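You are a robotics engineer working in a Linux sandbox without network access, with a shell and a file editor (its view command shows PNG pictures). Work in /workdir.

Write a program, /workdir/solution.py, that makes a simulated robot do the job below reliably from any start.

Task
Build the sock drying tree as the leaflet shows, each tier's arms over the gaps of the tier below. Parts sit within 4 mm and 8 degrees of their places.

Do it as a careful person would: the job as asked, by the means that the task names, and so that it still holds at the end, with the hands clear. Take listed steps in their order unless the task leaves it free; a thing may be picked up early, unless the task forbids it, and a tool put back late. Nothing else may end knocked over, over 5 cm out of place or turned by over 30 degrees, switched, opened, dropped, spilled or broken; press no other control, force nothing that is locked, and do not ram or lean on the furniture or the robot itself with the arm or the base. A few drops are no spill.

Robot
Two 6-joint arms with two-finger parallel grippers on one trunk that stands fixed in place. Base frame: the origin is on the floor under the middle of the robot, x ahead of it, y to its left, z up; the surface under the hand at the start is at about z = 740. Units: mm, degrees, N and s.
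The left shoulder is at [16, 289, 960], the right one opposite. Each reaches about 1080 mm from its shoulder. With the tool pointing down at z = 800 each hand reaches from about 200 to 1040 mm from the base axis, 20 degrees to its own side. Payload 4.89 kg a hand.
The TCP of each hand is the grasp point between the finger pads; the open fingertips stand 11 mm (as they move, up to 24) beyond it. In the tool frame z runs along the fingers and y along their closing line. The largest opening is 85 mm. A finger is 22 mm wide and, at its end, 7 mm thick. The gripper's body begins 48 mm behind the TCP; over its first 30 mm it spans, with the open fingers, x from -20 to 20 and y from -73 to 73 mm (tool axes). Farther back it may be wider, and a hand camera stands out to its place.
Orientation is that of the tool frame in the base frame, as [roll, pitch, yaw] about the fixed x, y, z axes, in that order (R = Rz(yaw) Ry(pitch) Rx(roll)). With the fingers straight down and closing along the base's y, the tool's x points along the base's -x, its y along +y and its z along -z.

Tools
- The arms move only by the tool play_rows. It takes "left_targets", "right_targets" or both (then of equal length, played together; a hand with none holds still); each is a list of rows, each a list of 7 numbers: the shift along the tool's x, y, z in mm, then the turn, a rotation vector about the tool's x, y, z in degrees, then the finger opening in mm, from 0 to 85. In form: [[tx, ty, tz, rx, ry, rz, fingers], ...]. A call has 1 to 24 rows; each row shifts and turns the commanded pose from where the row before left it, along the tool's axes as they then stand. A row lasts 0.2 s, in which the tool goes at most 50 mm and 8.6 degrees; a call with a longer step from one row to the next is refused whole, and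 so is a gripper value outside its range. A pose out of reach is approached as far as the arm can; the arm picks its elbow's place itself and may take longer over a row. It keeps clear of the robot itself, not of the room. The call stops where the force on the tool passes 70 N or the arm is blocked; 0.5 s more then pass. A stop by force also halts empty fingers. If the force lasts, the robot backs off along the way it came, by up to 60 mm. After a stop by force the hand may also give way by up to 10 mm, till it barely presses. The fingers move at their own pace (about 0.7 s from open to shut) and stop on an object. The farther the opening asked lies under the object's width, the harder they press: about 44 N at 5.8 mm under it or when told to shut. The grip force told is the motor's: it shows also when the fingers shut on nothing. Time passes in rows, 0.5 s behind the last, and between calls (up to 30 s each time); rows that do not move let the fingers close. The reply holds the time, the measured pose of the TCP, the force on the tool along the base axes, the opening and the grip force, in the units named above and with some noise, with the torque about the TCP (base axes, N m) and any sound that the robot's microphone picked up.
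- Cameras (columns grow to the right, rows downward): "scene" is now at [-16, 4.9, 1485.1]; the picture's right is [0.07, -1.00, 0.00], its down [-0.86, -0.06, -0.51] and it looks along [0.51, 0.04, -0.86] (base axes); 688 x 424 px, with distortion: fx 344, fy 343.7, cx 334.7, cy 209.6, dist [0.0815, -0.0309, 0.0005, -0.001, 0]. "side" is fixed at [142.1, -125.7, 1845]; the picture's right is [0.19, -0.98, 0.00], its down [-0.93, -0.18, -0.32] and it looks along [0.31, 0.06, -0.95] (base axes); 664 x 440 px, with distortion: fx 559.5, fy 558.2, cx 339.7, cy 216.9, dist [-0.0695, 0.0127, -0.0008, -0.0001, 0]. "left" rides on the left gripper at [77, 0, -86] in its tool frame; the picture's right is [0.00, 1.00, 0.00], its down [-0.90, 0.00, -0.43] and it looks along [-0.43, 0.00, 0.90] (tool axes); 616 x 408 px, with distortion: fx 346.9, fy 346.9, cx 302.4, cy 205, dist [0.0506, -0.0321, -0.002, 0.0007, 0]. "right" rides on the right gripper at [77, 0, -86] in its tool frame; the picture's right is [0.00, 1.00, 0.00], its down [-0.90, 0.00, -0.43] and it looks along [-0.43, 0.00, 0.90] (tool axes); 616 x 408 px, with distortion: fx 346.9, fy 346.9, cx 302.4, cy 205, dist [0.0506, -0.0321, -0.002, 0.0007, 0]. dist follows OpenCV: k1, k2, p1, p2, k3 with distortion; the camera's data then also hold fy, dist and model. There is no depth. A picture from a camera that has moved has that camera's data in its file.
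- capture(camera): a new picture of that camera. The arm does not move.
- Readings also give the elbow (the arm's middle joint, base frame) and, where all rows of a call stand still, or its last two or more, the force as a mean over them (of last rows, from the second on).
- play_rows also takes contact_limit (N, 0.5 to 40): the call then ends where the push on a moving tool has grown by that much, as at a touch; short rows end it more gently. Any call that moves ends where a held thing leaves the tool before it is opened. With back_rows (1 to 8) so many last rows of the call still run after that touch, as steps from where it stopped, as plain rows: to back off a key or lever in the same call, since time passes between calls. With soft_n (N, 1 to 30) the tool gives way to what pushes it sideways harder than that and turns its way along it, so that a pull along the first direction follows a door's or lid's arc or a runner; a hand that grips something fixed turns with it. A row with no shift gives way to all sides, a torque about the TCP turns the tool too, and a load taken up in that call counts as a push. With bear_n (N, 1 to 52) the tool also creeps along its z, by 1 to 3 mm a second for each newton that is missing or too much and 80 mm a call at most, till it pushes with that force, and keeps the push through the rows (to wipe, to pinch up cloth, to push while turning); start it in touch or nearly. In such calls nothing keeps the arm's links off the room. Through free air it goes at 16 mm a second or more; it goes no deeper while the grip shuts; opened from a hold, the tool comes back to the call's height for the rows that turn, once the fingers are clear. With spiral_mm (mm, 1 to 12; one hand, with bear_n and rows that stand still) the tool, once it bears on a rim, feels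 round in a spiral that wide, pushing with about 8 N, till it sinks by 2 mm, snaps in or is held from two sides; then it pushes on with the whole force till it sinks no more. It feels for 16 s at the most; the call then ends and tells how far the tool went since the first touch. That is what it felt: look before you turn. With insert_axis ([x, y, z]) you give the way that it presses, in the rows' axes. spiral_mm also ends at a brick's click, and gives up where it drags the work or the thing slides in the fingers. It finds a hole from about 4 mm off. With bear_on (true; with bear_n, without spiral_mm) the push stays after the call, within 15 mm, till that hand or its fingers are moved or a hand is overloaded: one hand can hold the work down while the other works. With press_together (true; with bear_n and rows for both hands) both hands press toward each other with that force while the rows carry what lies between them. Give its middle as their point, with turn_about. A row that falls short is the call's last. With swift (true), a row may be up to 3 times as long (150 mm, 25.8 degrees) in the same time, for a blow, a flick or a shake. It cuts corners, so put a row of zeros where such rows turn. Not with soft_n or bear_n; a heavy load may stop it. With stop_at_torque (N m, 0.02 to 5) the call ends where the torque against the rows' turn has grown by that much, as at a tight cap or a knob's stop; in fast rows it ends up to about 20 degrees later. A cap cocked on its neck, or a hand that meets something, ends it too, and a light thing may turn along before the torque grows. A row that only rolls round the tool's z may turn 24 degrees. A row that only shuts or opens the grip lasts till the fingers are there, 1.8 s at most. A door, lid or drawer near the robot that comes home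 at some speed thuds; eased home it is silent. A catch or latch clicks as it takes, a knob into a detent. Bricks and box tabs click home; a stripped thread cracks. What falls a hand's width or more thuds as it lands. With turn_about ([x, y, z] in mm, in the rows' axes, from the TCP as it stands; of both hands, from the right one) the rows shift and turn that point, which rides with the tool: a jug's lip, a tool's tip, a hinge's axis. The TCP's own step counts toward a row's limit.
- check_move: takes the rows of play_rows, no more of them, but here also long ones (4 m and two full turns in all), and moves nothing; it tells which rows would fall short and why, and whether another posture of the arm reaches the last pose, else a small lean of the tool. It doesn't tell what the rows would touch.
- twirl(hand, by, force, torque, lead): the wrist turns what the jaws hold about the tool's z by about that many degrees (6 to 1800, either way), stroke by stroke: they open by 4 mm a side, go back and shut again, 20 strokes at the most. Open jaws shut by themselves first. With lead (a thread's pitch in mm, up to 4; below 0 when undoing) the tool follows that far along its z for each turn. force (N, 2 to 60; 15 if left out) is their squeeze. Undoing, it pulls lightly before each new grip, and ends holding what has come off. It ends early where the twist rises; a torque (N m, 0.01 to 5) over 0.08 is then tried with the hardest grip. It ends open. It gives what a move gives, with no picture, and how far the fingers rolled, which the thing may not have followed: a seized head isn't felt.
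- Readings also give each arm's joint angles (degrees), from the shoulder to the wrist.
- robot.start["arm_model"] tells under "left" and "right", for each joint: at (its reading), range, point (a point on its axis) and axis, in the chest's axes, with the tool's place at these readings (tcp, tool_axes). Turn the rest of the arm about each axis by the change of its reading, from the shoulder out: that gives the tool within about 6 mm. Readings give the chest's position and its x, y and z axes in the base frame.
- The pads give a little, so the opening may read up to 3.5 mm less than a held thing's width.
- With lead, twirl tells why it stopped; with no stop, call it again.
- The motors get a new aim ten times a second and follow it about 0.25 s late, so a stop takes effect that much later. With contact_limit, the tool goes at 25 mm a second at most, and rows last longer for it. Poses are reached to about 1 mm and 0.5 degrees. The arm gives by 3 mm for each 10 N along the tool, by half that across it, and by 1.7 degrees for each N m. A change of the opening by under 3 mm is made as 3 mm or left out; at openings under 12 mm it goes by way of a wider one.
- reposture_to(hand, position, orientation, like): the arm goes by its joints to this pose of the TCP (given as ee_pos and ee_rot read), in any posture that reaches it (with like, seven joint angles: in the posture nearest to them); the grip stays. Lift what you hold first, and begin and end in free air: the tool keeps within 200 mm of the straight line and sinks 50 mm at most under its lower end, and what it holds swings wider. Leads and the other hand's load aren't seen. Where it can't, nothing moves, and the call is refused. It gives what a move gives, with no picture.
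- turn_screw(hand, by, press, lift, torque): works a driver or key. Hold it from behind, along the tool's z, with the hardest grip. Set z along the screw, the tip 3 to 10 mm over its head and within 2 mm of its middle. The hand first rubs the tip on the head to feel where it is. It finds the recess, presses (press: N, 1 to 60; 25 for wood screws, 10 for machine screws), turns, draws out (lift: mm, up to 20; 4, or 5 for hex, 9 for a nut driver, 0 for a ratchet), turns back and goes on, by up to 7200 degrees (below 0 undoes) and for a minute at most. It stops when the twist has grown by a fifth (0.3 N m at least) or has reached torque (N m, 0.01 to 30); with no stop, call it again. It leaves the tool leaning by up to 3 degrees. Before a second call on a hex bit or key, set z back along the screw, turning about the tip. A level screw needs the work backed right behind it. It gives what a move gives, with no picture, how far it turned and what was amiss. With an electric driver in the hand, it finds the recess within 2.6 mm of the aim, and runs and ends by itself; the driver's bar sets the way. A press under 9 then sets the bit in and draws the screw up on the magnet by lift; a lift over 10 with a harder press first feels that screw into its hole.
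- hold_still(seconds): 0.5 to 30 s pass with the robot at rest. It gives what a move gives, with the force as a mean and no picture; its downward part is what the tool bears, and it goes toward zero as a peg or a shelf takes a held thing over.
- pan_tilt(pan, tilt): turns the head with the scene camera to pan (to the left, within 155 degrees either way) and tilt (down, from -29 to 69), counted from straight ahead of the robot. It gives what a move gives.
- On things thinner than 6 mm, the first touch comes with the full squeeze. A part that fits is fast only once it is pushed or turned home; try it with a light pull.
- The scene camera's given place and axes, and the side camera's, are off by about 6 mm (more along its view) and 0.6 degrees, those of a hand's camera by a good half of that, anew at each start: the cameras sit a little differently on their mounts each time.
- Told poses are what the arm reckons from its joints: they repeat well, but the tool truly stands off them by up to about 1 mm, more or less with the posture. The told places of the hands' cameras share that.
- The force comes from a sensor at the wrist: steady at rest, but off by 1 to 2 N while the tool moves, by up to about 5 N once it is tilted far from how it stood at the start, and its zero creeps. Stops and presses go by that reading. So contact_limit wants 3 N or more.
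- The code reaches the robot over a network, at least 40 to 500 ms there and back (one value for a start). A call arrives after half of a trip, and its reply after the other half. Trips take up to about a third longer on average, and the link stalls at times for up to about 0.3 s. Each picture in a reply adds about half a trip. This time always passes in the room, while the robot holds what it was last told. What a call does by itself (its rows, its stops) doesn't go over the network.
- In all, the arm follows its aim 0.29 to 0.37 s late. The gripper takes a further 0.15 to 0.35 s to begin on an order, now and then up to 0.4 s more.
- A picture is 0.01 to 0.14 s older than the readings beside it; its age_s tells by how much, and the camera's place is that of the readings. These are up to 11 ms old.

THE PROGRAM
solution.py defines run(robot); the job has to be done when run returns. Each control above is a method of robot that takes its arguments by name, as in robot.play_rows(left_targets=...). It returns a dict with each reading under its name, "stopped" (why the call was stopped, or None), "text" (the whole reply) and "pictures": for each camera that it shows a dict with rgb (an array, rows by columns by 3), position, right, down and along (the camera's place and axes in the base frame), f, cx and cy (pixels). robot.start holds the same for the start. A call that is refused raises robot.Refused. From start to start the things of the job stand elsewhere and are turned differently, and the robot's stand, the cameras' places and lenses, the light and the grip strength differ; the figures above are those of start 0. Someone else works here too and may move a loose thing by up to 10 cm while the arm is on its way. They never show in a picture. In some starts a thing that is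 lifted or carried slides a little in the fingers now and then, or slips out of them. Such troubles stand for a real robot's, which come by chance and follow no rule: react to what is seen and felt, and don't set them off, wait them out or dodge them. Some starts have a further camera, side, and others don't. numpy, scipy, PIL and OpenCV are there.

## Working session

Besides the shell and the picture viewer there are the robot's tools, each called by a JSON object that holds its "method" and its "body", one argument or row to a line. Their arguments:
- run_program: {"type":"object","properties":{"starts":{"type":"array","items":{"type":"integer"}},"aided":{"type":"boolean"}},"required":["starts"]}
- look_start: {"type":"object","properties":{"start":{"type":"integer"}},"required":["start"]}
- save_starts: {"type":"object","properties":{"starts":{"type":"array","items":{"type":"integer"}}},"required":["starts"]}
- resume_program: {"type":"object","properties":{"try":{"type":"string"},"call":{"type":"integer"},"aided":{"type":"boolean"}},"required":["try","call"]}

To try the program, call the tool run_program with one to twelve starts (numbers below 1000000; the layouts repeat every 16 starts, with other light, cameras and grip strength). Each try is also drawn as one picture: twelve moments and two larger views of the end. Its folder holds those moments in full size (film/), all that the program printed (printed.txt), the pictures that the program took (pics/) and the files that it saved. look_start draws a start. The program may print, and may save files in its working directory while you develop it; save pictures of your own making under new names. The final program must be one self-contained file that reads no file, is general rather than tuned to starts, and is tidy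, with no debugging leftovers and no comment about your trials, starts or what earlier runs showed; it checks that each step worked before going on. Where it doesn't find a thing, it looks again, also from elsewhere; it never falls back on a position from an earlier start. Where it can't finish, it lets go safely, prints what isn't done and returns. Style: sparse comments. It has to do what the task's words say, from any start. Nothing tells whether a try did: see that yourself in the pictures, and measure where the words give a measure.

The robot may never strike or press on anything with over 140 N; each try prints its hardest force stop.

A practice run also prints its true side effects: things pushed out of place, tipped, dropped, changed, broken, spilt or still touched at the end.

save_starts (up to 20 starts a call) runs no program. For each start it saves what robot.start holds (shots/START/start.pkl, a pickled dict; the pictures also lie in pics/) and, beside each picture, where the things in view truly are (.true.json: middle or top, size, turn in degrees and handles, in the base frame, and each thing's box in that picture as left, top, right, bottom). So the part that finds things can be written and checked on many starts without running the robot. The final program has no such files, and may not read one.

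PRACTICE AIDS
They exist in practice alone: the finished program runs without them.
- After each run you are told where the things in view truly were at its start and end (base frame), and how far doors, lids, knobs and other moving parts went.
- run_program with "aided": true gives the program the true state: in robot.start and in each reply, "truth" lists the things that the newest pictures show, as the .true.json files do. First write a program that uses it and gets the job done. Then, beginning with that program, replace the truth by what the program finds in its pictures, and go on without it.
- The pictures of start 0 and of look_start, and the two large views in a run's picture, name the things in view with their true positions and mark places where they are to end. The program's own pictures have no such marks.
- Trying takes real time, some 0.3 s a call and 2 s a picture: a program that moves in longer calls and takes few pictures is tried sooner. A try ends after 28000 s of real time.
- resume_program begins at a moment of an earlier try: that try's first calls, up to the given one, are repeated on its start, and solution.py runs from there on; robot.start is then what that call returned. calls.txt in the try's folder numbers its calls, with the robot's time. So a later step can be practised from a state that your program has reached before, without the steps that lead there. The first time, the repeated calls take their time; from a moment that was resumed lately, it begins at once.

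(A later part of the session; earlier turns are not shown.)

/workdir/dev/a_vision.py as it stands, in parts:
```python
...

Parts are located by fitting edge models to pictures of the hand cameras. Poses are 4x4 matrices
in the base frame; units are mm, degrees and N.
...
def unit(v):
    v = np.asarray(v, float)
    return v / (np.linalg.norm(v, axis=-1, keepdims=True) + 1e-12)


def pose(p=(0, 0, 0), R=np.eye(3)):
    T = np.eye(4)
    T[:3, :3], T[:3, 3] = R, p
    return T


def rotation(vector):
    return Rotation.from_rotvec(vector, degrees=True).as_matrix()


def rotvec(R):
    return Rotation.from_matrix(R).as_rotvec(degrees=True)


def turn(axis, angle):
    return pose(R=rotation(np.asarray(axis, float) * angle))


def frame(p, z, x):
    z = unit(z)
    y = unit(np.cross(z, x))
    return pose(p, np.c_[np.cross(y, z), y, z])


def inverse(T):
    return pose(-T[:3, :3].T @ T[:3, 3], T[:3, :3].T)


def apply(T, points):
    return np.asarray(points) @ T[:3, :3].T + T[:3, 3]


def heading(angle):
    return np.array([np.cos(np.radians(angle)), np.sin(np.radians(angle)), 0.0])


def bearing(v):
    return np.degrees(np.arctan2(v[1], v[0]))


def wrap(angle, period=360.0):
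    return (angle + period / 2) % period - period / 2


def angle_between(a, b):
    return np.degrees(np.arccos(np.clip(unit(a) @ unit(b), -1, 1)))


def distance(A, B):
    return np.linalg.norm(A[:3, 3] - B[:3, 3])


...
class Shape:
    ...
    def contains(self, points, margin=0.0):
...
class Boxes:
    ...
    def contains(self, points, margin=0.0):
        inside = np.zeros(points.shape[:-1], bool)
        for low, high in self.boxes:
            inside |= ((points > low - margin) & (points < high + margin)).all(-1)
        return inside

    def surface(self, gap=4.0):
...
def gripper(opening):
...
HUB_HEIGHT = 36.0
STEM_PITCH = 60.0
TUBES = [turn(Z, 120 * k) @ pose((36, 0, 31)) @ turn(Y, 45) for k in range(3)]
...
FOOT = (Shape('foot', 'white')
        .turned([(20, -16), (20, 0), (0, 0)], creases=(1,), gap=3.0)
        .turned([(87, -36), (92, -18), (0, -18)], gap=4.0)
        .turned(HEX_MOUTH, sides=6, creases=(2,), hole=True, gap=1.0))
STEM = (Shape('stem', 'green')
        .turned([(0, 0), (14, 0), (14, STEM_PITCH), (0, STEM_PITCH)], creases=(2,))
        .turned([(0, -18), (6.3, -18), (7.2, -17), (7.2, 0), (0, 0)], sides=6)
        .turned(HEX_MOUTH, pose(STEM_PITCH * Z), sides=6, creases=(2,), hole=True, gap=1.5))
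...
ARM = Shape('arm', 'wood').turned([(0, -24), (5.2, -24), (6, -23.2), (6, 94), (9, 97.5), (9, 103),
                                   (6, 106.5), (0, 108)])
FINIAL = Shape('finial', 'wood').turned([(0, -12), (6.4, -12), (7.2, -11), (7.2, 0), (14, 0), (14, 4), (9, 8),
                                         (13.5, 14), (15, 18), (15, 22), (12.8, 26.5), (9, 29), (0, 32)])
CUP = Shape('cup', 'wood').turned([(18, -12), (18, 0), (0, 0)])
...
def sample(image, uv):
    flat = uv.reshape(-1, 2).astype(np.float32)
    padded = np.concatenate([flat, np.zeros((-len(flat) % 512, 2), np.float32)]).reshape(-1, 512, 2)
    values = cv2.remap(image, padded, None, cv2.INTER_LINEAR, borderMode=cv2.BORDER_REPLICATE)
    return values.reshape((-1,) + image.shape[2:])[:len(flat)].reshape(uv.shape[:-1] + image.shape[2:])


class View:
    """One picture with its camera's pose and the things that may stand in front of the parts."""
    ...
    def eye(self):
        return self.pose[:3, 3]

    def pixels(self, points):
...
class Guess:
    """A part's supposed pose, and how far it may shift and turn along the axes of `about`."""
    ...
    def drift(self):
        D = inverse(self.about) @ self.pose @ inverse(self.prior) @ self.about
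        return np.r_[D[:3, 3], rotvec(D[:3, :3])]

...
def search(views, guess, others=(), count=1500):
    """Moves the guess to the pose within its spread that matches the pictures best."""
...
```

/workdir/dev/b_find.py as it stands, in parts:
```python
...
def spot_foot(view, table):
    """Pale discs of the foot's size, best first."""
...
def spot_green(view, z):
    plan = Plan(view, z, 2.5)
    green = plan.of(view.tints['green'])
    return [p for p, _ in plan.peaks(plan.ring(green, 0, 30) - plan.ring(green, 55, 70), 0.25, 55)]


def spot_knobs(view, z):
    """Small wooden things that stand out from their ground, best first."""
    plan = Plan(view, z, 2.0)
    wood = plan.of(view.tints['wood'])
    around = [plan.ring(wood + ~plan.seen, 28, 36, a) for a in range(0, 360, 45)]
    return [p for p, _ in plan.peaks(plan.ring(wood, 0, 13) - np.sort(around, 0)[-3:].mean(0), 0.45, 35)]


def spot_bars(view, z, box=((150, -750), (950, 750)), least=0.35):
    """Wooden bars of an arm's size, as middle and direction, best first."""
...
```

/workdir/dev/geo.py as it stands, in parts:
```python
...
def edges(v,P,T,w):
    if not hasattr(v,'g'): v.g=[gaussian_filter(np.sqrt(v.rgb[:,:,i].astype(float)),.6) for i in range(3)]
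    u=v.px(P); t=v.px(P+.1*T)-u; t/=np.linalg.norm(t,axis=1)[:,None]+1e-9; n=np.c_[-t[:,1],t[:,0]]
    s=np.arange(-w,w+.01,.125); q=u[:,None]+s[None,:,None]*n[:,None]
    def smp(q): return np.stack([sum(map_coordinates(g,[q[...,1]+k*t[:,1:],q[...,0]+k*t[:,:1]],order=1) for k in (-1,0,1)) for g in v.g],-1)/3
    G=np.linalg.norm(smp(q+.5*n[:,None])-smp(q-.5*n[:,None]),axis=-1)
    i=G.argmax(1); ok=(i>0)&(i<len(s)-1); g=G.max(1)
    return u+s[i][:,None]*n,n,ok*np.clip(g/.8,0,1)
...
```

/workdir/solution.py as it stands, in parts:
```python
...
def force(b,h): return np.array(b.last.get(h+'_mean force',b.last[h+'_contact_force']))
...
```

```bash
cd /workdir/dev; cat > c_motion.py <<'E'


# ---------------------------------------------------------------- hands

class Trouble(Exception):
    """A step did not work; the part is looked for and tried again."""


def blend(A, B, s):
    return pose(A[:3, 3] + s * (B[:3, 3] - A[:3, 3]), A[:3, :3] @ rotation(s * rotvec(A[:3, :3].T @ B[:3, :3])))


def twist(A, B):
    return np.linalg.norm(rotvec(A[:3, :3].T @ B[:3, :3]))


def line(A, B, step=35.0, swing=7.5):
    count = int(max(distance(A, B) / step, twist(A, B) / swing)) + 1
    return [blend(A, B, (k + 1) / count) for k in range(count)]


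def raised(T, height):
    return pose(height * Z) @ T


class Hand:
    def __init__(self, robot, name):
        self.robot, self.name = robot, name
        self.side = 1 if name == 'left' else -1
        model = robot.start['arm_model'][name]
        self.used = [i for i, axis in enumerate(model['axis']) if any(axis)]
        chest = pose(robot.start['chest position'], np.array(robot.start['chest axes']).T)
        self.home = np.array(model['at'])[self.used]
        self.limits = np.array(model['range'])[self.used]
        self.hinges = apply(chest, model['point'])[self.used]
        self.axes = unit(np.array(model['axis'])[self.used] @ chest[:3, :3].T)
        self.home_tool = chest @ frame(model['tcp'], model['tool_axes'][2], model['tool_axes'][0])
        self.read(robot.start)
        self.aim, self.opening = self.pose, min(self.width, 85.0)
        self.lens = inverse(self.pose) @ View(robot.start['pictures'][name]).told
        self.mount, self.balance = np.eye(4), (1, 1, 1)
        self.load = None

    def read(self, reply):
        def value(key):
            return np.array(reply[f'{self.name}_{key}'], float)

        self.pose = pose(value('ee_pos'), Rotation.from_euler('xyz', value('ee_rot'), degrees=True).as_matrix())
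        self.joints = value('joint angles')[self.used]
        self.width = float(value('grip_width'))
        self.force = value('mean force' if f'{self.name}_mean force' in reply else 'contact_force')

    def forward(self, joints):
        """Tool pose, joint points and joint axes at these joint angles."""
        T, points, axes = np.eye(4), [], []
        for hinge, axis, R in zip(self.hinges, self.axes, rotation(self.axes * (joints - self.home)[:, None])):
            points.append(apply(T, hinge))
            axes.append(T[:3, :3] @ axis)
            T = T @ pose(hinge - R @ hinge, R)
        return T @ self.home_tool, np.array(points), np.array(axes)

    def solve(self, T):
        """Joint angles that reach T in the starting posture, or None."""
        joints = self.home.copy()
        for _ in range(40):
            now, points, axes = self.forward(joints)
            pointing = now[:3, 2]
            miss = np.r_[(T[:3, 3] - now[:3, 3]) / 300, T[:3, 2] - pointing]
            if abs(miss).max() < 1e-3:
                break
            J = np.c_[np.cross(axes, now[:3, 3] - points) / 300, np.cross(axes, pointing)][:5].T
            step = np.degrees(np.linalg.solve(J.T @ J + 1e-4 * np.eye(5), J.T @ miss))
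            joints[:5] += step / max(1, abs(step).max() / 20)
        else:
            return None
        joints[5] = wrap(joints[5] + rotvec(T[:3, :3] @ now[:3, :3].T) @ axes[5])
        fits = (joints > self.limits[:, 0] + 4).all() and (joints < self.limits[:, 1] - 3).all()
        return joints if fits and 15 < joints[4] < 165 else None

    def swing(self, A, B):
        """A straight way from A to B on which the wrist turns the way round that its joints allow."""
        first, last = self.solve(A), self.solve(B)
        first = self.joints if first is None else first
        knots = [A] + [pose(A[:3, 3] + s * (B[:3, 3] - A[:3, 3]), self.forward(first + s * (last - first))[0][:3, :3])
                       for s in (0.25, 0.5, 0.75) if twist(A, B) > 30 or abs(last - first).max() > 90] + [B]
        return [T for a, b in zip(knots, knots[1:]) for T in line(a, b)]

    def rows(self, path):
        steps = [inverse(a) @ b for a, b in zip([self.aim] + path, path)]
        return [[*map(float, D[:3, 3]), *map(float, rotvec(D[:3, :3])), float(self.opening)] for D in steps]

    def can_follow(self, path):
        knots = [path[i] for i in np.unique(np.linspace(0, len(path) - 1, 24).round().astype(int))]
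        try:
            return 'short' not in self.robot.check_move(**{f'{self.name}_targets': self.rows(knots)})['text']
        except self.robot.Refused:
            return False

    def play(self, path, **options):
        """Follows the poses; returns why it stopped early, or None."""
        while path:
            count = int(np.ceil(len(path) / np.ceil(len(path) / 24)))
            part, path = path[:count], path[count:]
            reply = self.robot.play_rows(**{f'{self.name}_targets': self.rows(part)}, **options)
            self.read(reply)
            self.aim = self.pose if reply['stopped'] else part[-1]
            if reply['stopped']:
                return reply['stopped']
        return None

    def follow(self, path):
        """Moves through free air and checks the arrival and the load."""
        goal = path[-1]
        for _ in range(3):
            stopped = self.play(path + [goal])
            if self.load and self.width < self.load.width - 4:
                raise Trouble(f'the {self.load.shape.name} slipped out')
            if stopped:
                raise Trouble(f'the {self.name} hand was stopped: {stopped}')
            if distance(self.pose, goal) < 1.5 and twist(self.pose, goal) < 0.9:
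                return
            self.aim = self.pose
            if distance(self.pose, goal) > 25:
                break
            path = line(self.pose, goal, 10)
        if distance(self.pose, goal) > 4:
            raise Trouble(f'the {self.name} hand fell short')

    def move(self, goal, step=35.0):
        self.follow(line(self.aim, goal, step))

    def grip(self, opening):
        self.opening = opening
        self.play([self.aim] * 3)

    def solids(self):
        held = [(self.load.shape, self.pose @ self.load.grip)] if self.load else []
        return [(gripper(self.width), self.pose)] + held


class Load:
    def __init__(self, shape, grip, width):
        self.shape, self.grip, self.width = shape, grip, width
E
cat > d_task.py <<'E'


# ---------------------------------------------------------------- the job

DEPTH = {STEM: 18.0, ARM: 24.0, FINIAL: 12.0}
THICKNESS = {STEM: 28.0, ARM: 12.0, FINIAL: 30.0}
OPENING = {STEM: 42.0, ARM: 21.0, FINIAL: 44.0}
HOLD_AT = {STEM: 48.0, ARM: 42.0, FINIAL: 20.0}
STORED_AT = {STEM: 23.0, ARM: 22.0, FINIAL: 17.0}
GOOD_FIT = 0.5
STAND_OFF = 16.0


def natural(side):
    return 180.0 - 25 * side


class Job:
    def __init__(self, robot):
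        self.robot = robot
        self.left, self.right = Hand(robot, 'left'), Hand(robot, 'right')
        self.table = 740.0
        self.scene_shift = np.zeros(3)
        self.tree = []
        self.loose = {STEM: [], ARM: [], FINIAL: []}

    def other(self, hand):
        return self.right if hand is self.left else self.left

    # ------------------------------------------------------------ moving about

    def obstacles(self, hand):
        return self.tree + [(shape, T) for shape, poses in self.loose.items() for T in poses] + self.other(hand).solids()

    def blocked(self, hand, path, margin, obstacles=None):
        body = gripper(hand.opening).surface(max(3.0, min(margin, 10.0)))
        if hand.load:
            body = np.r_[body, apply(hand.load.grip, hand.load.shape.edges[::20, 0])]
        for T in path:
            points = apply(T, body)
            if points[:, 2].min() < self.table + margin:
                return True
            for shape, at in self.obstacles(hand) if obstacles is None else obstacles:
                near = points[np.linalg.norm(points - at[:3, 3], axis=1) < (230 if isinstance(shape, Boxes) else 135)]
                if len(near) and shape.contains(apply(inverse(at), near), margin).any():
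                    return True
        return False

    def route(self, hand, goal, then=()):
        """A clear way up, across and down to the goal, from where the hand can go on to `then`."""
        if any(hand.solve(T) is None for T in (goal, *then)):
            return None
        start = hand.aim
        low = max(start[2, 3], goal[2, 3])
        for height in (None, *(low + np.arange(0, 260, 35))):
            A, B = (start, goal) if height is None else (raised(T, height - T[2, 3]) for T in (start, goal))
            if hand.solve(B) is None:
                continue
            across = hand.swing(A, B)
            if self.blocked(hand, across, 22.0):
                continue
            path = line(start, A, 25) + across + line(B, goal, 20)
            if self.blocked(hand, line(B, goal, 15), 2.0):
                return None
            return path if hand.can_follow(path + list(then)) else None
        return None

    def travel(self, hand, goals):
        """Goes to the first of the goals that can be reached."""
        for goal in goals:
            path = self.route(hand, goal)
            if path:
                hand.follow(path)
                return
        raise Trouble(f'the {hand.name} hand has no clear way')

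    def park(self, hand):
        spots = [frame((x, y * hand.side, self.table + 290), -Z, -X) for x, y in ((450, 370), (480, 430), (480, 300))]
        if distance(hand.pose, spots[0]) > 5:
            self.travel(hand, spots)

    def viewpoint(self, hand, target, azimuth, elevation, reach):
        back = np.cos(np.radians(elevation)) * heading(azimuth) + np.sin(np.radians(elevation)) * Z
        return frame(target + reach * back, -back, heading(azimuth - 90)) @ inverse(hand.lens)

    def overlook(self, hand, target, reach, azimuth=180.0):
        hand.opening = 85.0
        self.travel(hand, [self.viewpoint(hand, target, azimuth - hand.side * aside, elevation, reach + farther)
                           for farther in (0, 80, 160) for aside in (0, 60, -60) for elevation in (72, 89)])
        return self.look(hand)

    # ------------------------------------------------------------ seeing

    def look(self, hand):
        screens = [(gripper(h.width), h.pose) for h in (self.left, self.right)]
        return View(self.robot.capture(camera=hand.name)['pictures'][hand.name], hand.mount, hand.balance, screens)

    def look_round(self):
        view = View(self.robot.capture(camera='scene')['pictures']['scene'])
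        view.pose = pose(self.scene_shift) @ view.pose
        return view

    def fit_foot(self, view):
        for T in spot_foot(view, self.table)[:2]:
            guess = search([view], Guess(FOOT, T, (4, 4, 2, 0.2, 0.2, 1)))
            trials = [Guess(FOOT, guess.pose @ turn(Z, a), (3, 3, 3, 0.2, 0.2, 10)) for a in (0, 20, 40)]
            for trial in trials:
                refine([view], [trial])
            best = max(trials, key=lambda g: g.fit)
            if best.fit > GOOD_FIT:
                return best.pose
        return None

    def find_foot(self, hand):
        scene = self.look_round()
        spots = [T[:3, 3] for T in spot_foot(scene, self.table)]
        spots = [p for p in spots if 200 < p[0] < 800 and abs(p[1]) < 400]
        for spot in spots + [np.array([x, y, self.table]) for y in (0, 150, -150) for x in (420, 560)]:
            foot = self.fit_foot(self.overlook(hand, spot, 270))
            if foot is not None:
                if spots and np.linalg.norm(foot[:3, 3] - spots[0]) < 35:
                    self.scene_shift[:2] += foot[:2, 3] - spots[0][:2]
                return foot
        raise Trouble('the foot is not to be seen')

    def calibrate(self, hand, foot):
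        """Finds how the hand's camera sits, and where the foot is, from several views of the foot."""
        views = []
        hand.opening = 85.0
        for azimuth, elevation, reach in ((180, 75, 270), (235, 62, 185), (150, 65, 175), (70, 62, 185), (110, 35, 230)):
            self.travel(hand, [self.viewpoint(hand, foot[:3, 3], hand.side * azimuth, elevation + up, reach + up)
                               for up in (0, 12, 24)])
            view = self.look(hand)
            seen = self.fit_foot(view)
            if seen is None or distance(seen, foot) > 14:
                raise Trouble('the foot is not where it was')
            foot = seen if not views else foot
            views.append(view)
        guess = Guess(FOOT, foot, (8, 8, 4, 0.05, 0.05, 4))
        hand.mount = hand.mount @ refine(views, [guess], slack=(0.5, 0.06), mount_slack=(3.5, 0.4),
                                         reaches=(14, 10, 7, 4, 3, 2, 1.5, 1.5))
        if guess.fit < GOOD_FIT:
            raise Trouble('the views of the foot disagree')
        dish = apply(guess.pose, [55 * heading(a) - 28 * Z for a in range(0, 360, 10)])
        white = np.median(sample(views[0].rgb, views[0].pixels(dish)), 0)
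        hand.balance = hand.balance * white.mean() / white
        return guess.pose

    def prepare(self):
        for hand in (self.right, self.left):
            self.park(hand)
        for hand in (self.right, self.left):
            foot = self.calibrate(hand, self.find_foot(hand) if not self.tree else self.tree[0][1])
            self.tree = [(FOOT, foot)]
            self.park(hand)
        self.table = foot[2, 3] - HUB_HEIGHT

    def seeds(self, view, shape):
        """Groups of rough poses, one group for each likely part in the view."""
        z = self.table + STORED_AT[shape]
        if shape is STEM:
            return [[pose((*p[:2], z)) @ turn(Z, a) for a in range(0, 120, 30)] for p in spot_green(view, z + 32)]
        if shape is FINIAL:
            return [[pose((*p[:2], z))] for p in spot_knobs(view, z + 12)]
        box = None if view.eye[2] > self.table + 600 else (view.eye[:2] - 330, view.eye[:2] + 330)
        bars = spot_bars(view, z, box) if box else spot_bars(view, z)
        return [[frame(p - 42 * s * d, s * d, Z) for s in (1, -1)] for p, d in bars]

    def stored_guess(self, shape, T, play):
        spread = (play, play, 0.8, 0.5, 0.5, 2.5 * play if shape is STEM else 0.4 * play)
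        return Guess(shape, T, spread, pose(apply(T, HOLD_AT[shape] * Z)))

    def fit_stored(self, view, shape, T, play):
        guess = self.stored_guess(shape, T, play)
        search([view], guess, [(CUP, T)] if shape is not ARM else (), 600)
        refine([view], [guess], [(CUP, guess.pose)] if shape is not ARM else ())
        return guess

    def find(self, hand, shape):
        """Renews the list of loose parts of this shape."""
        foot = self.tree[0][1][:3, 3]
        spots = [group[0][:3, 3] for group in self.seeds(self.look_round(), shape)]
        spots = [p for p in spots if 130 < np.linalg.norm((p - foot)[:2]) < 520 and (p - foot)[1] * hand.side > 0]
        if shape is not FINIAL and spots:
            spots.insert(0, np.median(spots, 0))
        for spot in spots:
            view = self.overlook(hand, spot, 330 if shape is not FINIAL else 240)
            found = [max((self.fit_stored(view, shape, T, 5) for T in group), key=lambda g: g.fit)
                     for group in self.seeds(view, shape)]
            found = [g for g in found if g.fit > GOOD_FIT + 0.1 and np.linalg.norm((g.pose[:3, 3] - foot)[:2]) > 100]
            if found:
                self.loose[shape] = sorted((g.pose for g in found), key=lambda T: T[0, 3])
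                return
        raise Trouble(f'no {shape.name} is to be seen')

    # ------------------------------------------------------------ picking up

    def grasps(self, hand, shape, T):
        """Tool poses that hold the part, best first."""
        if shape is ARM:
            axis = unit(T[:3, 2] * (1, 1, 0))
            for lean in (45, 35, 25):
                pointing = -np.sin(np.radians(lean)) * axis - np.cos(np.radians(lean)) * Z
                yield frame(apply(T, HOLD_AT[ARM] * Z) - 15 * pointing, pointing, -axis)
            return
        height = 62.0 if shape is STEM else 28.0
        yaws = bearing(T[:3, 0]) + np.arange(0, 360, 60) if shape is STEM else np.arange(0, 360, 30)
        for yaw in sorted(yaws, key=lambda a: abs(wrap(a - 180))):
            yield frame(apply(T, height * Z), -Z, heading(yaw))

    def pick(self, hand, shape):
        if not self.loose[shape]:
            self.find(hand, shape)
        part = self.loose[shape][0]
        hand.opening = OPENING[shape]
        for grasp in self.grasps(hand, shape, part):
            path = self.route(hand, raised(grasp, 60), [grasp])
            if path:
                break
        else:
            raise Trouble(f'the {shape.name} is out of reach')
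        hand.follow(path)
        seen = self.fit_stored(self.look(hand), shape, part, 3)
        if seen.fit < GOOD_FIT:
            self.loose[shape] = []
            raise Trouble(f'the {shape.name} is not where it was')
        grasp = min(self.grasps(hand, shape, seen.pose), key=lambda T: twist(T, grasp))
        hand.follow(line(hand.aim, raised(grasp, 50), 15) + line(raised(grasp, 50), raised(grasp, 26), 12))
        self.loose[shape].pop(0)
        if hand.play(line(hand.aim, grasp, 3) + [grasp], contact_limit=8):
            hand.move(raised(grasp, 60), 15)
            self.loose[shape] = []
            raise Trouble(f'the fingers met something beside the {shape.name}')
        hand.grip(0.0)
        if abs(hand.width - THICKNESS[shape]) > 3.5:
            hand.grip(OPENING[shape])
            hand.move(raised(grasp, 60), 15)
            self.loose[shape] = []
            raise Trouble(f'the fingers missed the {shape.name}')
        hand.load = Load(shape, inverse(hand.pose) @ seen.pose, hand.width)
        hand.follow(line(hand.aim, raised(grasp, 24), 6) + line(raised(grasp, 24), raised(grasp, 70), 20))

    # ------------------------------------------------------------ fitting

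    def seat(self, step):
        """The tree's topmost stem (or the foot), and the poses that the step's part may take on it."""
        shape, tube = step
        index = max(i for i, (s, _) in enumerate(self.tree) if s in (FOOT, STEM))
        base, T = self.tree[index]
        if shape is ARM:
            return index, [T @ TUBES[tube] @ turn(Z, a) for a in range(0, 360, 5)]
        top = T if base is FOOT else T @ pose(STEM_PITCH * Z)
        turns = range(0, 360, 60) if base is FOOT else range(60, 360, 120) if shape is STEM else range(0, 360, 10)
        return index, [top @ turn(Z, a) for a in turns]

    def watch(self, hand, step):
        """Puts the hand's camera where it sees the socket from the side, past the tree's arms."""
        socket = self.seat(step)[1][0]
        centre = np.r_[self.tree[0][1][:2, 3], socket[2, 3] + 10]
        arms = [bearing(T[:3, 2]) for shape, T in self.tree[-4:] if shape is ARM]

        def merit(azimuth):
            aside = abs(wrap(azimuth - bearing(socket[:3, 2]), 180)) if step[0] is ARM else 90
            gap = min([abs(wrap(azimuth - a)) for a in arms] + [25])
            return min(aside, 50) + gap - 0.15 * abs(azimuth - 105 * hand.side)

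        hand.opening = 85.0
        azimuths = sorted(hand.side * np.arange(75, 146, 10), key=merit, reverse=True)
        self.travel(hand, [self.viewpoint(hand, centre, azimuth, elevation, 305)
                           for elevation in (22, 32) for azimuth in azimuths])

    def held_guess(self, hand, play):
        load = hand.load
        grip_point = apply(hand.pose @ load.grip, HOLD_AT[load.shape] * Z)
        spread = (play, 0.6, play, 0.8, 1.5 * play, play if load.shape is STEM else 0.8)
        return Guess(load.shape, hand.pose @ load.grip, spread, pose(grip_point, hand.pose[:3, :3]))

    def measure(self, hand, step):
        """Finds the held part and its socket in the pictures of both hands."""
        index, _ = self.seat(step)
        views = [self.look(hand), self.look(self.other(hand))]
        shape, T = self.tree[index]
        standing = self.tree[:index] + self.tree[index + 1:]
        trials = []
        for searching in (False, True):
            base = Guess(shape, T, (1, 1, 0.7, 0.4, 0.4, 1.5))
            held = self.held_guess(hand, 5)
            if searching:
                search(views, held, self.tree)
            refine(views, [base, held], standing)
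            trials.append((held, base))
        held, base = max(trials, key=lambda pair: pair[0].fit)
        if base.fit < GOOD_FIT - 0.1:
            raise Trouble('the tree is not where it was')
        if held.fit < GOOD_FIT - 0.1:
            raise Trouble(f'the held {held.shape.name} is not to be seen')
        self.tree[index] = (shape, base.pose)
        hand.load.grip = inverse(hand.pose) @ held.pose

    def insertion(self, hand, step, out):
        """Tool poses that hold the part `out` mm before its place, nearest to the present one first."""
        tools = [T @ pose(out * Z) @ inverse(hand.load.grip) for T in self.seat(step)[1]]
        return sorted(tools, key=lambda T: twist(T, hand.pose))

    def carry(self, hand, step):
        out = DEPTH[step[0]] + STAND_OFF
        tools = self.insertion(hand, step, out)
        tools.sort(key=lambda T: round(angle_between(T[:3, 2], -Z) / 3))
        for tool in tools:
            joints = hand.solve(tool)
            if joints is None or abs(joints[5]) > 160:
                continue
            seated = pose(-out * (tool @ hand.load.grip)[:3, 2]) @ tool
            path = self.route(hand, tool, [seated])
            if path:
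                hand.follow(path)
                return
        raise Trouble('the socket is out of reach')

    def shortfall(self, hand, step):
        place = self.seat(step)[1][0]
        return apply(inverse(place), (hand.pose @ hand.load.grip)[:3, 3])[2]

    def insert(self, hand, step):
        depth = DEPTH[step[0]]
        for _ in range(6):
            self.measure(hand, step)
            ready = self.insertion(hand, step, depth + STAND_OFF)[0]
            if distance(ready, hand.pose) > 4 or twist(ready, hand.pose) > 4:
                hand.move(ready, 10)
                continue
            near, home = (self.insertion(hand, step, out)[0] for out in (depth + 4, -0.7))
            offset = hand.aim @ inverse(hand.pose)
            hand.play(line(hand.aim, near, 4) + line(near, home, 1.6) + [home] * 2, contact_limit=6)
            if self.shortfall(hand, step) < 1.5:
                return
            hand.aim = hand.pose
            back = pose((ready[:3, 3] - home[:3, 3]) * (1 - self.shortfall(hand, step) / (depth + STAND_OFF)))
            hand.move(back @ hand.pose, 5)
        raise Trouble(f'the {step[0].name} does not go in')

    def release(self, hand):
        shape, part = hand.load.shape, hand.pose @ hand.load.grip
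        hand.load = None
        hand.grip(THICKNESS[shape] + 16)
        hand.aim = hand.pose
        hand.follow(line(hand.aim, raised(hand.aim, 30), 10) + line(raised(hand.aim, 30), raised(hand.aim, 75), 20))
        return part

    def confirm(self, hand, step, left_at):
        index, places = self.seat(step)
        place = min(places, key=lambda T: twist(T, left_at))
        views = [self.look(hand), self.look(self.other(hand))]
        base = Guess(*self.tree[index], (1, 1, 0.7, 0.4, 0.4, 1.5))
        part = Guess(step[0], place, (0.5, 0.5, 4, 1.5, 1.5, 2), place)
        refine(views, [base, part], self.tree[:index] + self.tree[index + 1:])
        self.tree[index] = (base.shape, base.pose)
        error = inverse(min(self.seat(step)[1], key=lambda T: twist(T, part.pose))) @ part.pose
        if part.fit < GOOD_FIT - 0.1 or np.linalg.norm(error[:3, 3]) > 2.5 or angle_between(error[:3, 2], Z) > 5:
            raise Trouble(f'the {step[0].name} does not sit in its place')
        self.tree.append((step[0], part.pose))

    def add(self, step):
        hand = self.right if step[0] is ARM else self.left
        self.watch(self.other(hand), step)
        self.pick(hand, step[0])
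        self.carry(hand, step)
        self.insert(hand, step)
        self.confirm(hand, step, self.release(hand))


def run(robot):
    job = Job(robot)
    job.prepare()
    steps = [(STEM, None), (ARM, 0), (ARM, 1), (ARM, 2)] * 3 + [(FINIAL, None)]
    last = None
    for step in steps:
        hand = job.right if step[0] is ARM else job.left
        if last is not None and hand is not last:
            job.park(last)
        last = hand
        for attempt in range(3):
            try:
                job.add(step)
                break
            except Trouble as trouble:
                print('TROUBLE', trouble)
                if hand.load or attempt == 2:
                    for h in (job.left, job.right):
                        job.look(h)
                    job.look_round()
                    return
    job.park(job.left)
    job.park(job.right)
E
cat > dbg.py <<'E'


# ================================================================ DEV ONLY
import pickle as _pk, time as _tm
np.set_printoptions(precision=2, suppress=True, linewidth=200)
_LOG = []
_STATE = {'t': 0, 'calls': 0}
_refine, _run = refine, run


def refine(views, guesses, standing=(), **kw):
    import sys
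    before = [g.pose for g in guesses]
    out = _refine(views, guesses, standing, **kw)
    who = sys._getframe(1).f_code.co_name
    _LOG.append(dict(who=who, t=_STATE['t'], kw=kw, standing=[(s.name, T) for s, T in standing],
                     views=[dict(told=v.told, pose=v.pose, fitted=v.fitted, screens=[(b.boxes, T) for b, T in v.screens], balance=v.bal) for v in views],
                     guesses=[dict(name=g.shape.name, pose=g.pose, before=b, prior=g.prior, about=g.about, spread=g.spread, fit=g.fit, support=g.support) for g, b in zip(guesses, before)]))
    print('   fit#%d %s' % (len(_LOG) - 1, who), ' | '.join('%s %.2f/%d %s d%s' % (g.shape.name, g.fit, g.support, g.pose[:3, 3].round(1).tolist(), g.drift().round(1).tolist()) for g in guesses),
          ('mount %s %s' % (out[:3, 3], rotvec(out[:3, :3]))) if 'mount_slack' in kw else '')
    return out


_vinit = View.__init__
def _view_init(self, picture, mount=np.eye(4), balance=(1, 1, 1), screens=()):
    _vinit(self, picture, mount, balance, screens); self.bal = balance
View.__init__ = _view_init


def _trace(cls, name):
    f = getattr(cls, name)
    def g(self, *a, **k):
        def s(x):
            if isinstance(x, tuple): return '/'.join(s(y) for y in x)
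            return getattr(x, 'name', None) or (str(x) if isinstance(x, (int, float, str)) else '.')
        print('>', name, *[s(x) for x in a], 't=%.0f call=%d cpu=%.0f' % (_STATE['t'], _STATE['calls'], _tm.process_time()))
        try:
            return f(self, *a, **k)
        except Trouble as e:
            print('  !!', name, e); raise
    setattr(cls, name, g)


for _n in _TRACED.split():
    if hasattr(Job, _n): _trace(Job, _n)
_play = Hand.play
def _hplay(self, path, **o):
    goal = path[-1]
    r = _play(self, path, **o)
    print('   play', self.name[0], len(path), o or '', self.pose[:3, 3], 'e', (self.pose[:3, 3] - goal[:3, 3]).round(1), '%.1f' % twist(self.pose, goal), 'F', self.force.round(1), 'w', self.width, r or '')
    return r
Hand.play = _hplay


class _Robot:
    def __init__(self, r): self._r = r; self.start = r.start; self.Refused = r.Refused
    def __getattr__(self, n):
        f = getattr(self._r, n)
        def g(**k):
            _STATE['calls'] += 1
            r = f(**k)
            _STATE['t'] = r.get('time_s', _STATE['t'])
            if n == 'check_move' and 'short' in r['text']: print('   check:', r['text'][:230])
            extra = [l for l in r['text'].split('\n') if n != 'check_move' and n != 'capture' and not l.startswith(('left_', 'right_', 'chest', 'head', 'time', 'left joints', 'right joints'))]
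            if extra: print('   extra:', extra)
            return r
        return g


def run(robot):
    try:
        _run(_Robot(robot))
    finally:
        _pk.dump(_LOG, open('fits.pkl', 'wb'))
        print('END t=%.0f calls=%d cpu=%.0f' % (_STATE['t'], _STATE['calls'], _tm.process_time()))
E
cat > build.sh <<'E'
#!/bin/bash
# build.sh [final] [extra file]
cd /workdir/dev
cat a_vision.py b_find.py c_motion.py d_task.py > ../solution.py
if [ "$1" != final ]; then
  echo "_TRACED='prepare calibrate find_foot find pick watch carry insert release confirm park add recover'" >> ../solution.py
  cat dbg.py $1 >> ../solution.py
fi
python3 -c "import ast;ast.parse(open('/workdir/solution.py').read())"
E
chmod +x build.sh; ./build.sh; python3 - <<'E'
import sys,pickle,time; sys.path.insert(0,'/workdir')
from solution import *
class R: pass
R.start=pickle.load(open('/workdir/shots/3/start.pkl','rb'))
h=Hand(R,'right'); print(h.lens)
t=time.time()
for T,q in [(frame((464.2,-78.4,872.2),-Z,heading(107)),[25.5,15.7,114.8,130.3,90.0,98.5]),(frame((431,-258.6,772.6),Y-Z,Y+Z),[-22.8,20.5,144.1,143.4])]:
    print(h.solve(T),q)
print(time.time()-t)
E
```

```text
[[ -0.    -0.9   -0.43  76.4 ]
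 [  1.    -0.     0.     0.3 ]
 [ -0.    -0.43   0.9  -87.  ]
 [  0.     0.     0.     1.  ]]
[ 25.54  15.6  114.97 130.57  90.    98.54] [25.5, 15.7, 114.8, 130.3, 90.0, 98.5]
[-22.64  20.53 144.12 143.6   49.26  59.47] [-22.8, 20.5, 144.1, 143.4]
0.0040934085845947266
```

{"method": "run_program", "body": {
  "starts": [3]
}}

```text
start 3: the program crashed; ended at 34 s after 23 calls; force stops 0; side effects: none; picture: runs/007_start3/film.png
truly, at the start (base frame, mm): drying tree foot middle [439.0, 4.0, 758.0], turned -13.0 degrees; tree stem middle [532.0, 284.0, 784.0], turned -80.0 degrees; wooden arm middle [333.0, -248.0, 762.0], turned -180.0 degrees; wooden arm middle [367.0, -248.0, 762.0], turned 0.0 degrees; wooden arm middle [399.0, -248.0, 762.0], turned 0.0 degrees; tree stem middle [447.0, 381.0, 784.0], turned -40.0 degrees; wooden arm middle [431.0, -248.0, 762.0], turned 0.0 degrees; wooden arm middle [463.0, -248.0, 762.0], turned 0.0 degrees; wooden arm middle [493.0, -248.0, 762.0], turned -180.0 degrees; tree stem middle [348.0, 284.0, 784.0], turned -110.0 degrees; wooden arm middle [527.0, -248.0, 762.0], turned 0.0 degrees; wooden arm middle [559.0, -248.0, 762.0], turned 0.0 degrees; wooden arm middle [589.0, -248.0, 762.0], turned -180.0 degrees; wooden finial middle [335.0, 401.0, 767.0], turned -90.0 degrees; grey dowel tray middle [462.0, -250.0, 751.0], turned -90.0 degrees; drying tree leaflet middle [826.0, -17.0, 873.0], turned -90.0 degrees
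truly, at the end (base frame, mm): drying tree foot middle [439.0, 4.0, 758.0], turned -13.0 degrees; tree stem middle [532.0, 284.0, 784.0], turned -80.0 degrees; wooden arm middle [333.0, -248.0, 762.0], turned -180.0 degrees; wooden arm middle [367.0, -248.0, 762.0], turned 0.0 degrees; wooden arm middle [399.0, -248.0, 762.0], turned 0.0 degrees; tree stem middle [447.0, 381.0, 784.0], turned -40.0 degrees; wooden arm middle [431.0, -248.0, 762.0], turned 0.0 degrees; wooden arm middle [463.0, -248.0, 762.0], turned 0.0 degrees; wooden arm middle [493.0, -248.0, 762.0], turned -180.0 degrees; tree stem middle [348.0, 284.0, 784.0], turned -110.0 degrees; wooden arm middle [527.0, -248.0, 762.0], turned 0.0 degrees; wooden arm middle [559.0, -248.0, 762.0], turned 0.0 degrees; wooden arm middle [589.0, -248.0, 762.0], turned -180.0 degrees; wooden finial middle [335.0, 401.0, 767.0], turned -90.0 degrees; grey dowel tray middle [462.0, -250.0, 751.0], turned -90.0 degrees; grey stem tray middle [440.0, 337.0, 751.0], turned -90.0 degrees
1.7] d[0.7, -0.1, -1.7, 0.0, 0.1, 4.1] 
   play r 11  [434.8  11.1 851.4] e [-0.4 -0.6 -0. ] 0.1 F [-0.1 -0.3  0.2] w 85.2 
   fit#6 fit_foot foot 0.89/242 [440.9, 4.2, 772.2] d[0.3, -0.6, -0.4, 0.2, 0.0, -13.2] 
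   fit#7 fit_foot foot 0.83/242 [440.8, 4.2, 772.1] d[0.3, -0.6, -0.5, 0.2, -0.1, 17.0] 
   fit#8 fit_foot foot 0.86/242 [440.9, 4.2, 772.2] d[0.3, -0.6, -0.4, 0.2, -0.0, 4.7] 
   play r 15  [440.7   6.8 843. ] e [-0.2 -0.1  0.4] 0.3 F [-0.4  0.5 -0.3] w 85.2 
   fit#9 fit_foot foot 0.86/226 [440.1, 6.4, 772.2] d[0.7, 0.1, -0.5, -0.1, 0.2, -14.0] 
   fit#10 fit_foot foot 0.75/225 [440.1, 6.3, 772.2] d[0.7, 0.0, -0.5, -0.1, 0.2, 3.3] 
   fit#11 fit_foot foot 0.86/225 [440.1, 6.3, 772.2] d[0.7, 0.0, -0.5, -0.0, 0.2, 5.3] 
   play r 15  [442.2  -0.5 851.6] e [ 0.4 -0.6  0.2] 0.1 F [-0.6  0.2 -0.1] w 85.2 
   fit#12 fit_foot foot 0.84/242 [437.9, 6.3, 772.2] d[0.2, 0.5, -0.5, -0.3, -0.0, -13.3] 
   fit#13 fit_foot foot 0.84/242 [437.9, 6.3, 772.2] d[0.3, 0.5, -0.5, -0.3, 0.1, 25.0] 
   fit#14 fit_foot foot 0.84/242 [437.9, 6.3, 772.2] d[0.3, 0.5, -0.4, -0.3, 0.0, 5.8] 
   play r 11  [412.6 -68.5 865.4] e [ 0.1 -0.4 -0.1] 0.1 F [-0.   0.8  0.9] w 85.2 
   fit#15 fit_foot foot 0.74/216 [439.7, 8.4, 773.0] d[0.4, 0.6, -0.6, -0.1, 0.1, -6.4] 
   fit#16 fit_foot foot 0.76/218 [439.7, 8.4, 773.0] d[0.4, 0.6, -0.6, -0.1, 0.1, 18.7] 
   fit#17 fit_foot foot 0.75/217 [439.7, 8.4, 773.0] d[0.4, 0.6, -0.6, -0.1, 0.1, 7.5] 
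   fit#18 calibrate foot 0.84/1148 [439.2, 5.1, 775.7] d[-0.0, -1.2, 4.0, 0.0, -0.1, 2.2] mount [-0.34 -0.57 -3.92] [-0.3  -0.14 -0.03]
END t=34 calls=23 cpu=7
Traceback (most recent call last):
  File "solution.py", line 1085, in run
    _run(_Robot(robot))
    ~~~~^^^^^^^^^^^^^^^
  File "solution.py", line 992, in run
    job.prepare()
    ~~~~~~~~~~~^^
  File "solution.py", line 1051, in g
    return f(self, *a, **k)
  File "solution.py", line 771, in prepare
    foot = self.calibrate(hand, self.find_foot(hand) if not self.tree else self.tree[0][1])
  File "solution.py", line 1051, in g
    return f(self, *a, **k)
  File "solution.py", line 764, in calibrate
    hand.balance = hand.balance * white.mean() / white
                   ~~~~~~~~~~~~~^~~~~~~~~~~~~~
TypeError: can't multiply sequence by non-int of type 'numpy.float32'
```

```bash
cd /workdir/dev; ls -la; cat build.sh; wc -l *.py
```

```text
total 124
drwxr-xr-x 2 agent agent  4096 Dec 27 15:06 .
drwxr-xr-x 7 agent agent  4096 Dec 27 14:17 ..
-rw-r--r-- 1 agent agent 18258 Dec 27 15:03 a_vision.py
-rw-r--r-- 1 agent agent  4179 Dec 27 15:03 b_find.py
-rwxr-xr-x 1 agent agent   387 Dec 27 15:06 build.sh
-rw-r--r-- 1 agent agent  6259 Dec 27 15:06 c_motion.py
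-rw-r--r-- 1 agent agent 18535 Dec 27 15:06 d_task.py
-rw-r--r-- 1 agent agent  3214 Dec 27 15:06 dbg.py
-rw-r--r-- 1 agent agent  1693 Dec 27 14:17 e1.py
-rw-r--r-- 1 agent agent  1674 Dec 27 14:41 e2.py
-rw-r--r-- 1 agent agent  1117 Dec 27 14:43 e3.py
-rw-r--r-- 1 agent agent  1760 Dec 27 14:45 e4.py
-rw-r--r-- 1 agent agent  1622 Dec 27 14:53 e5.py
-rw-r--r-- 1 agent agent  3523 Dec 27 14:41 geo.py
-rw-r--r-- 1 agent agent  2497 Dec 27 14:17 lib0.py
-rw-r--r-- 1 agent agent   772 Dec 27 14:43 lib1.py
-rw-r--r-- 1 agent agent   925 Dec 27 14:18 show.py
-rw-r--r-- 1 agent agent  2110 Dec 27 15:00 t1.py
-rw-r--r-- 1 agent agent   669 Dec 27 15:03 t2.py
-rw-r--r-- 1 agent agent  1463 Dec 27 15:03 tools.py
#!/bin/bash
# build.sh [final] [extra file]
cd /workdir/dev
cat a_vision.py b_find.py c_motion.py d_task.py > ../solution.py
if [ "$1" != final ]; then
  echo "_TRACED='prepare calibrate find_foot find pick watch carry insert release confirm park add recover'" >> ../solution.py
  cat dbg.py $1 >> ../solution.py
fi
python3 -c "import ast;ast.parse(open('/workdir/solution.py').read())"
  391 a_vision.py
   84 b_find.py
  143 c_motion.py
  394 d_task.py
   75 dbg.py
   33 e1.py
   25 e2.py
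   23 e3.py
   30 e4.py
   28 e5.py
   66 geo.py
   52 lib0.py
   13 lib1.py
   19 show.py
   28 t1.py
    9 t2.py
   26 tools.py
 1439 total
```

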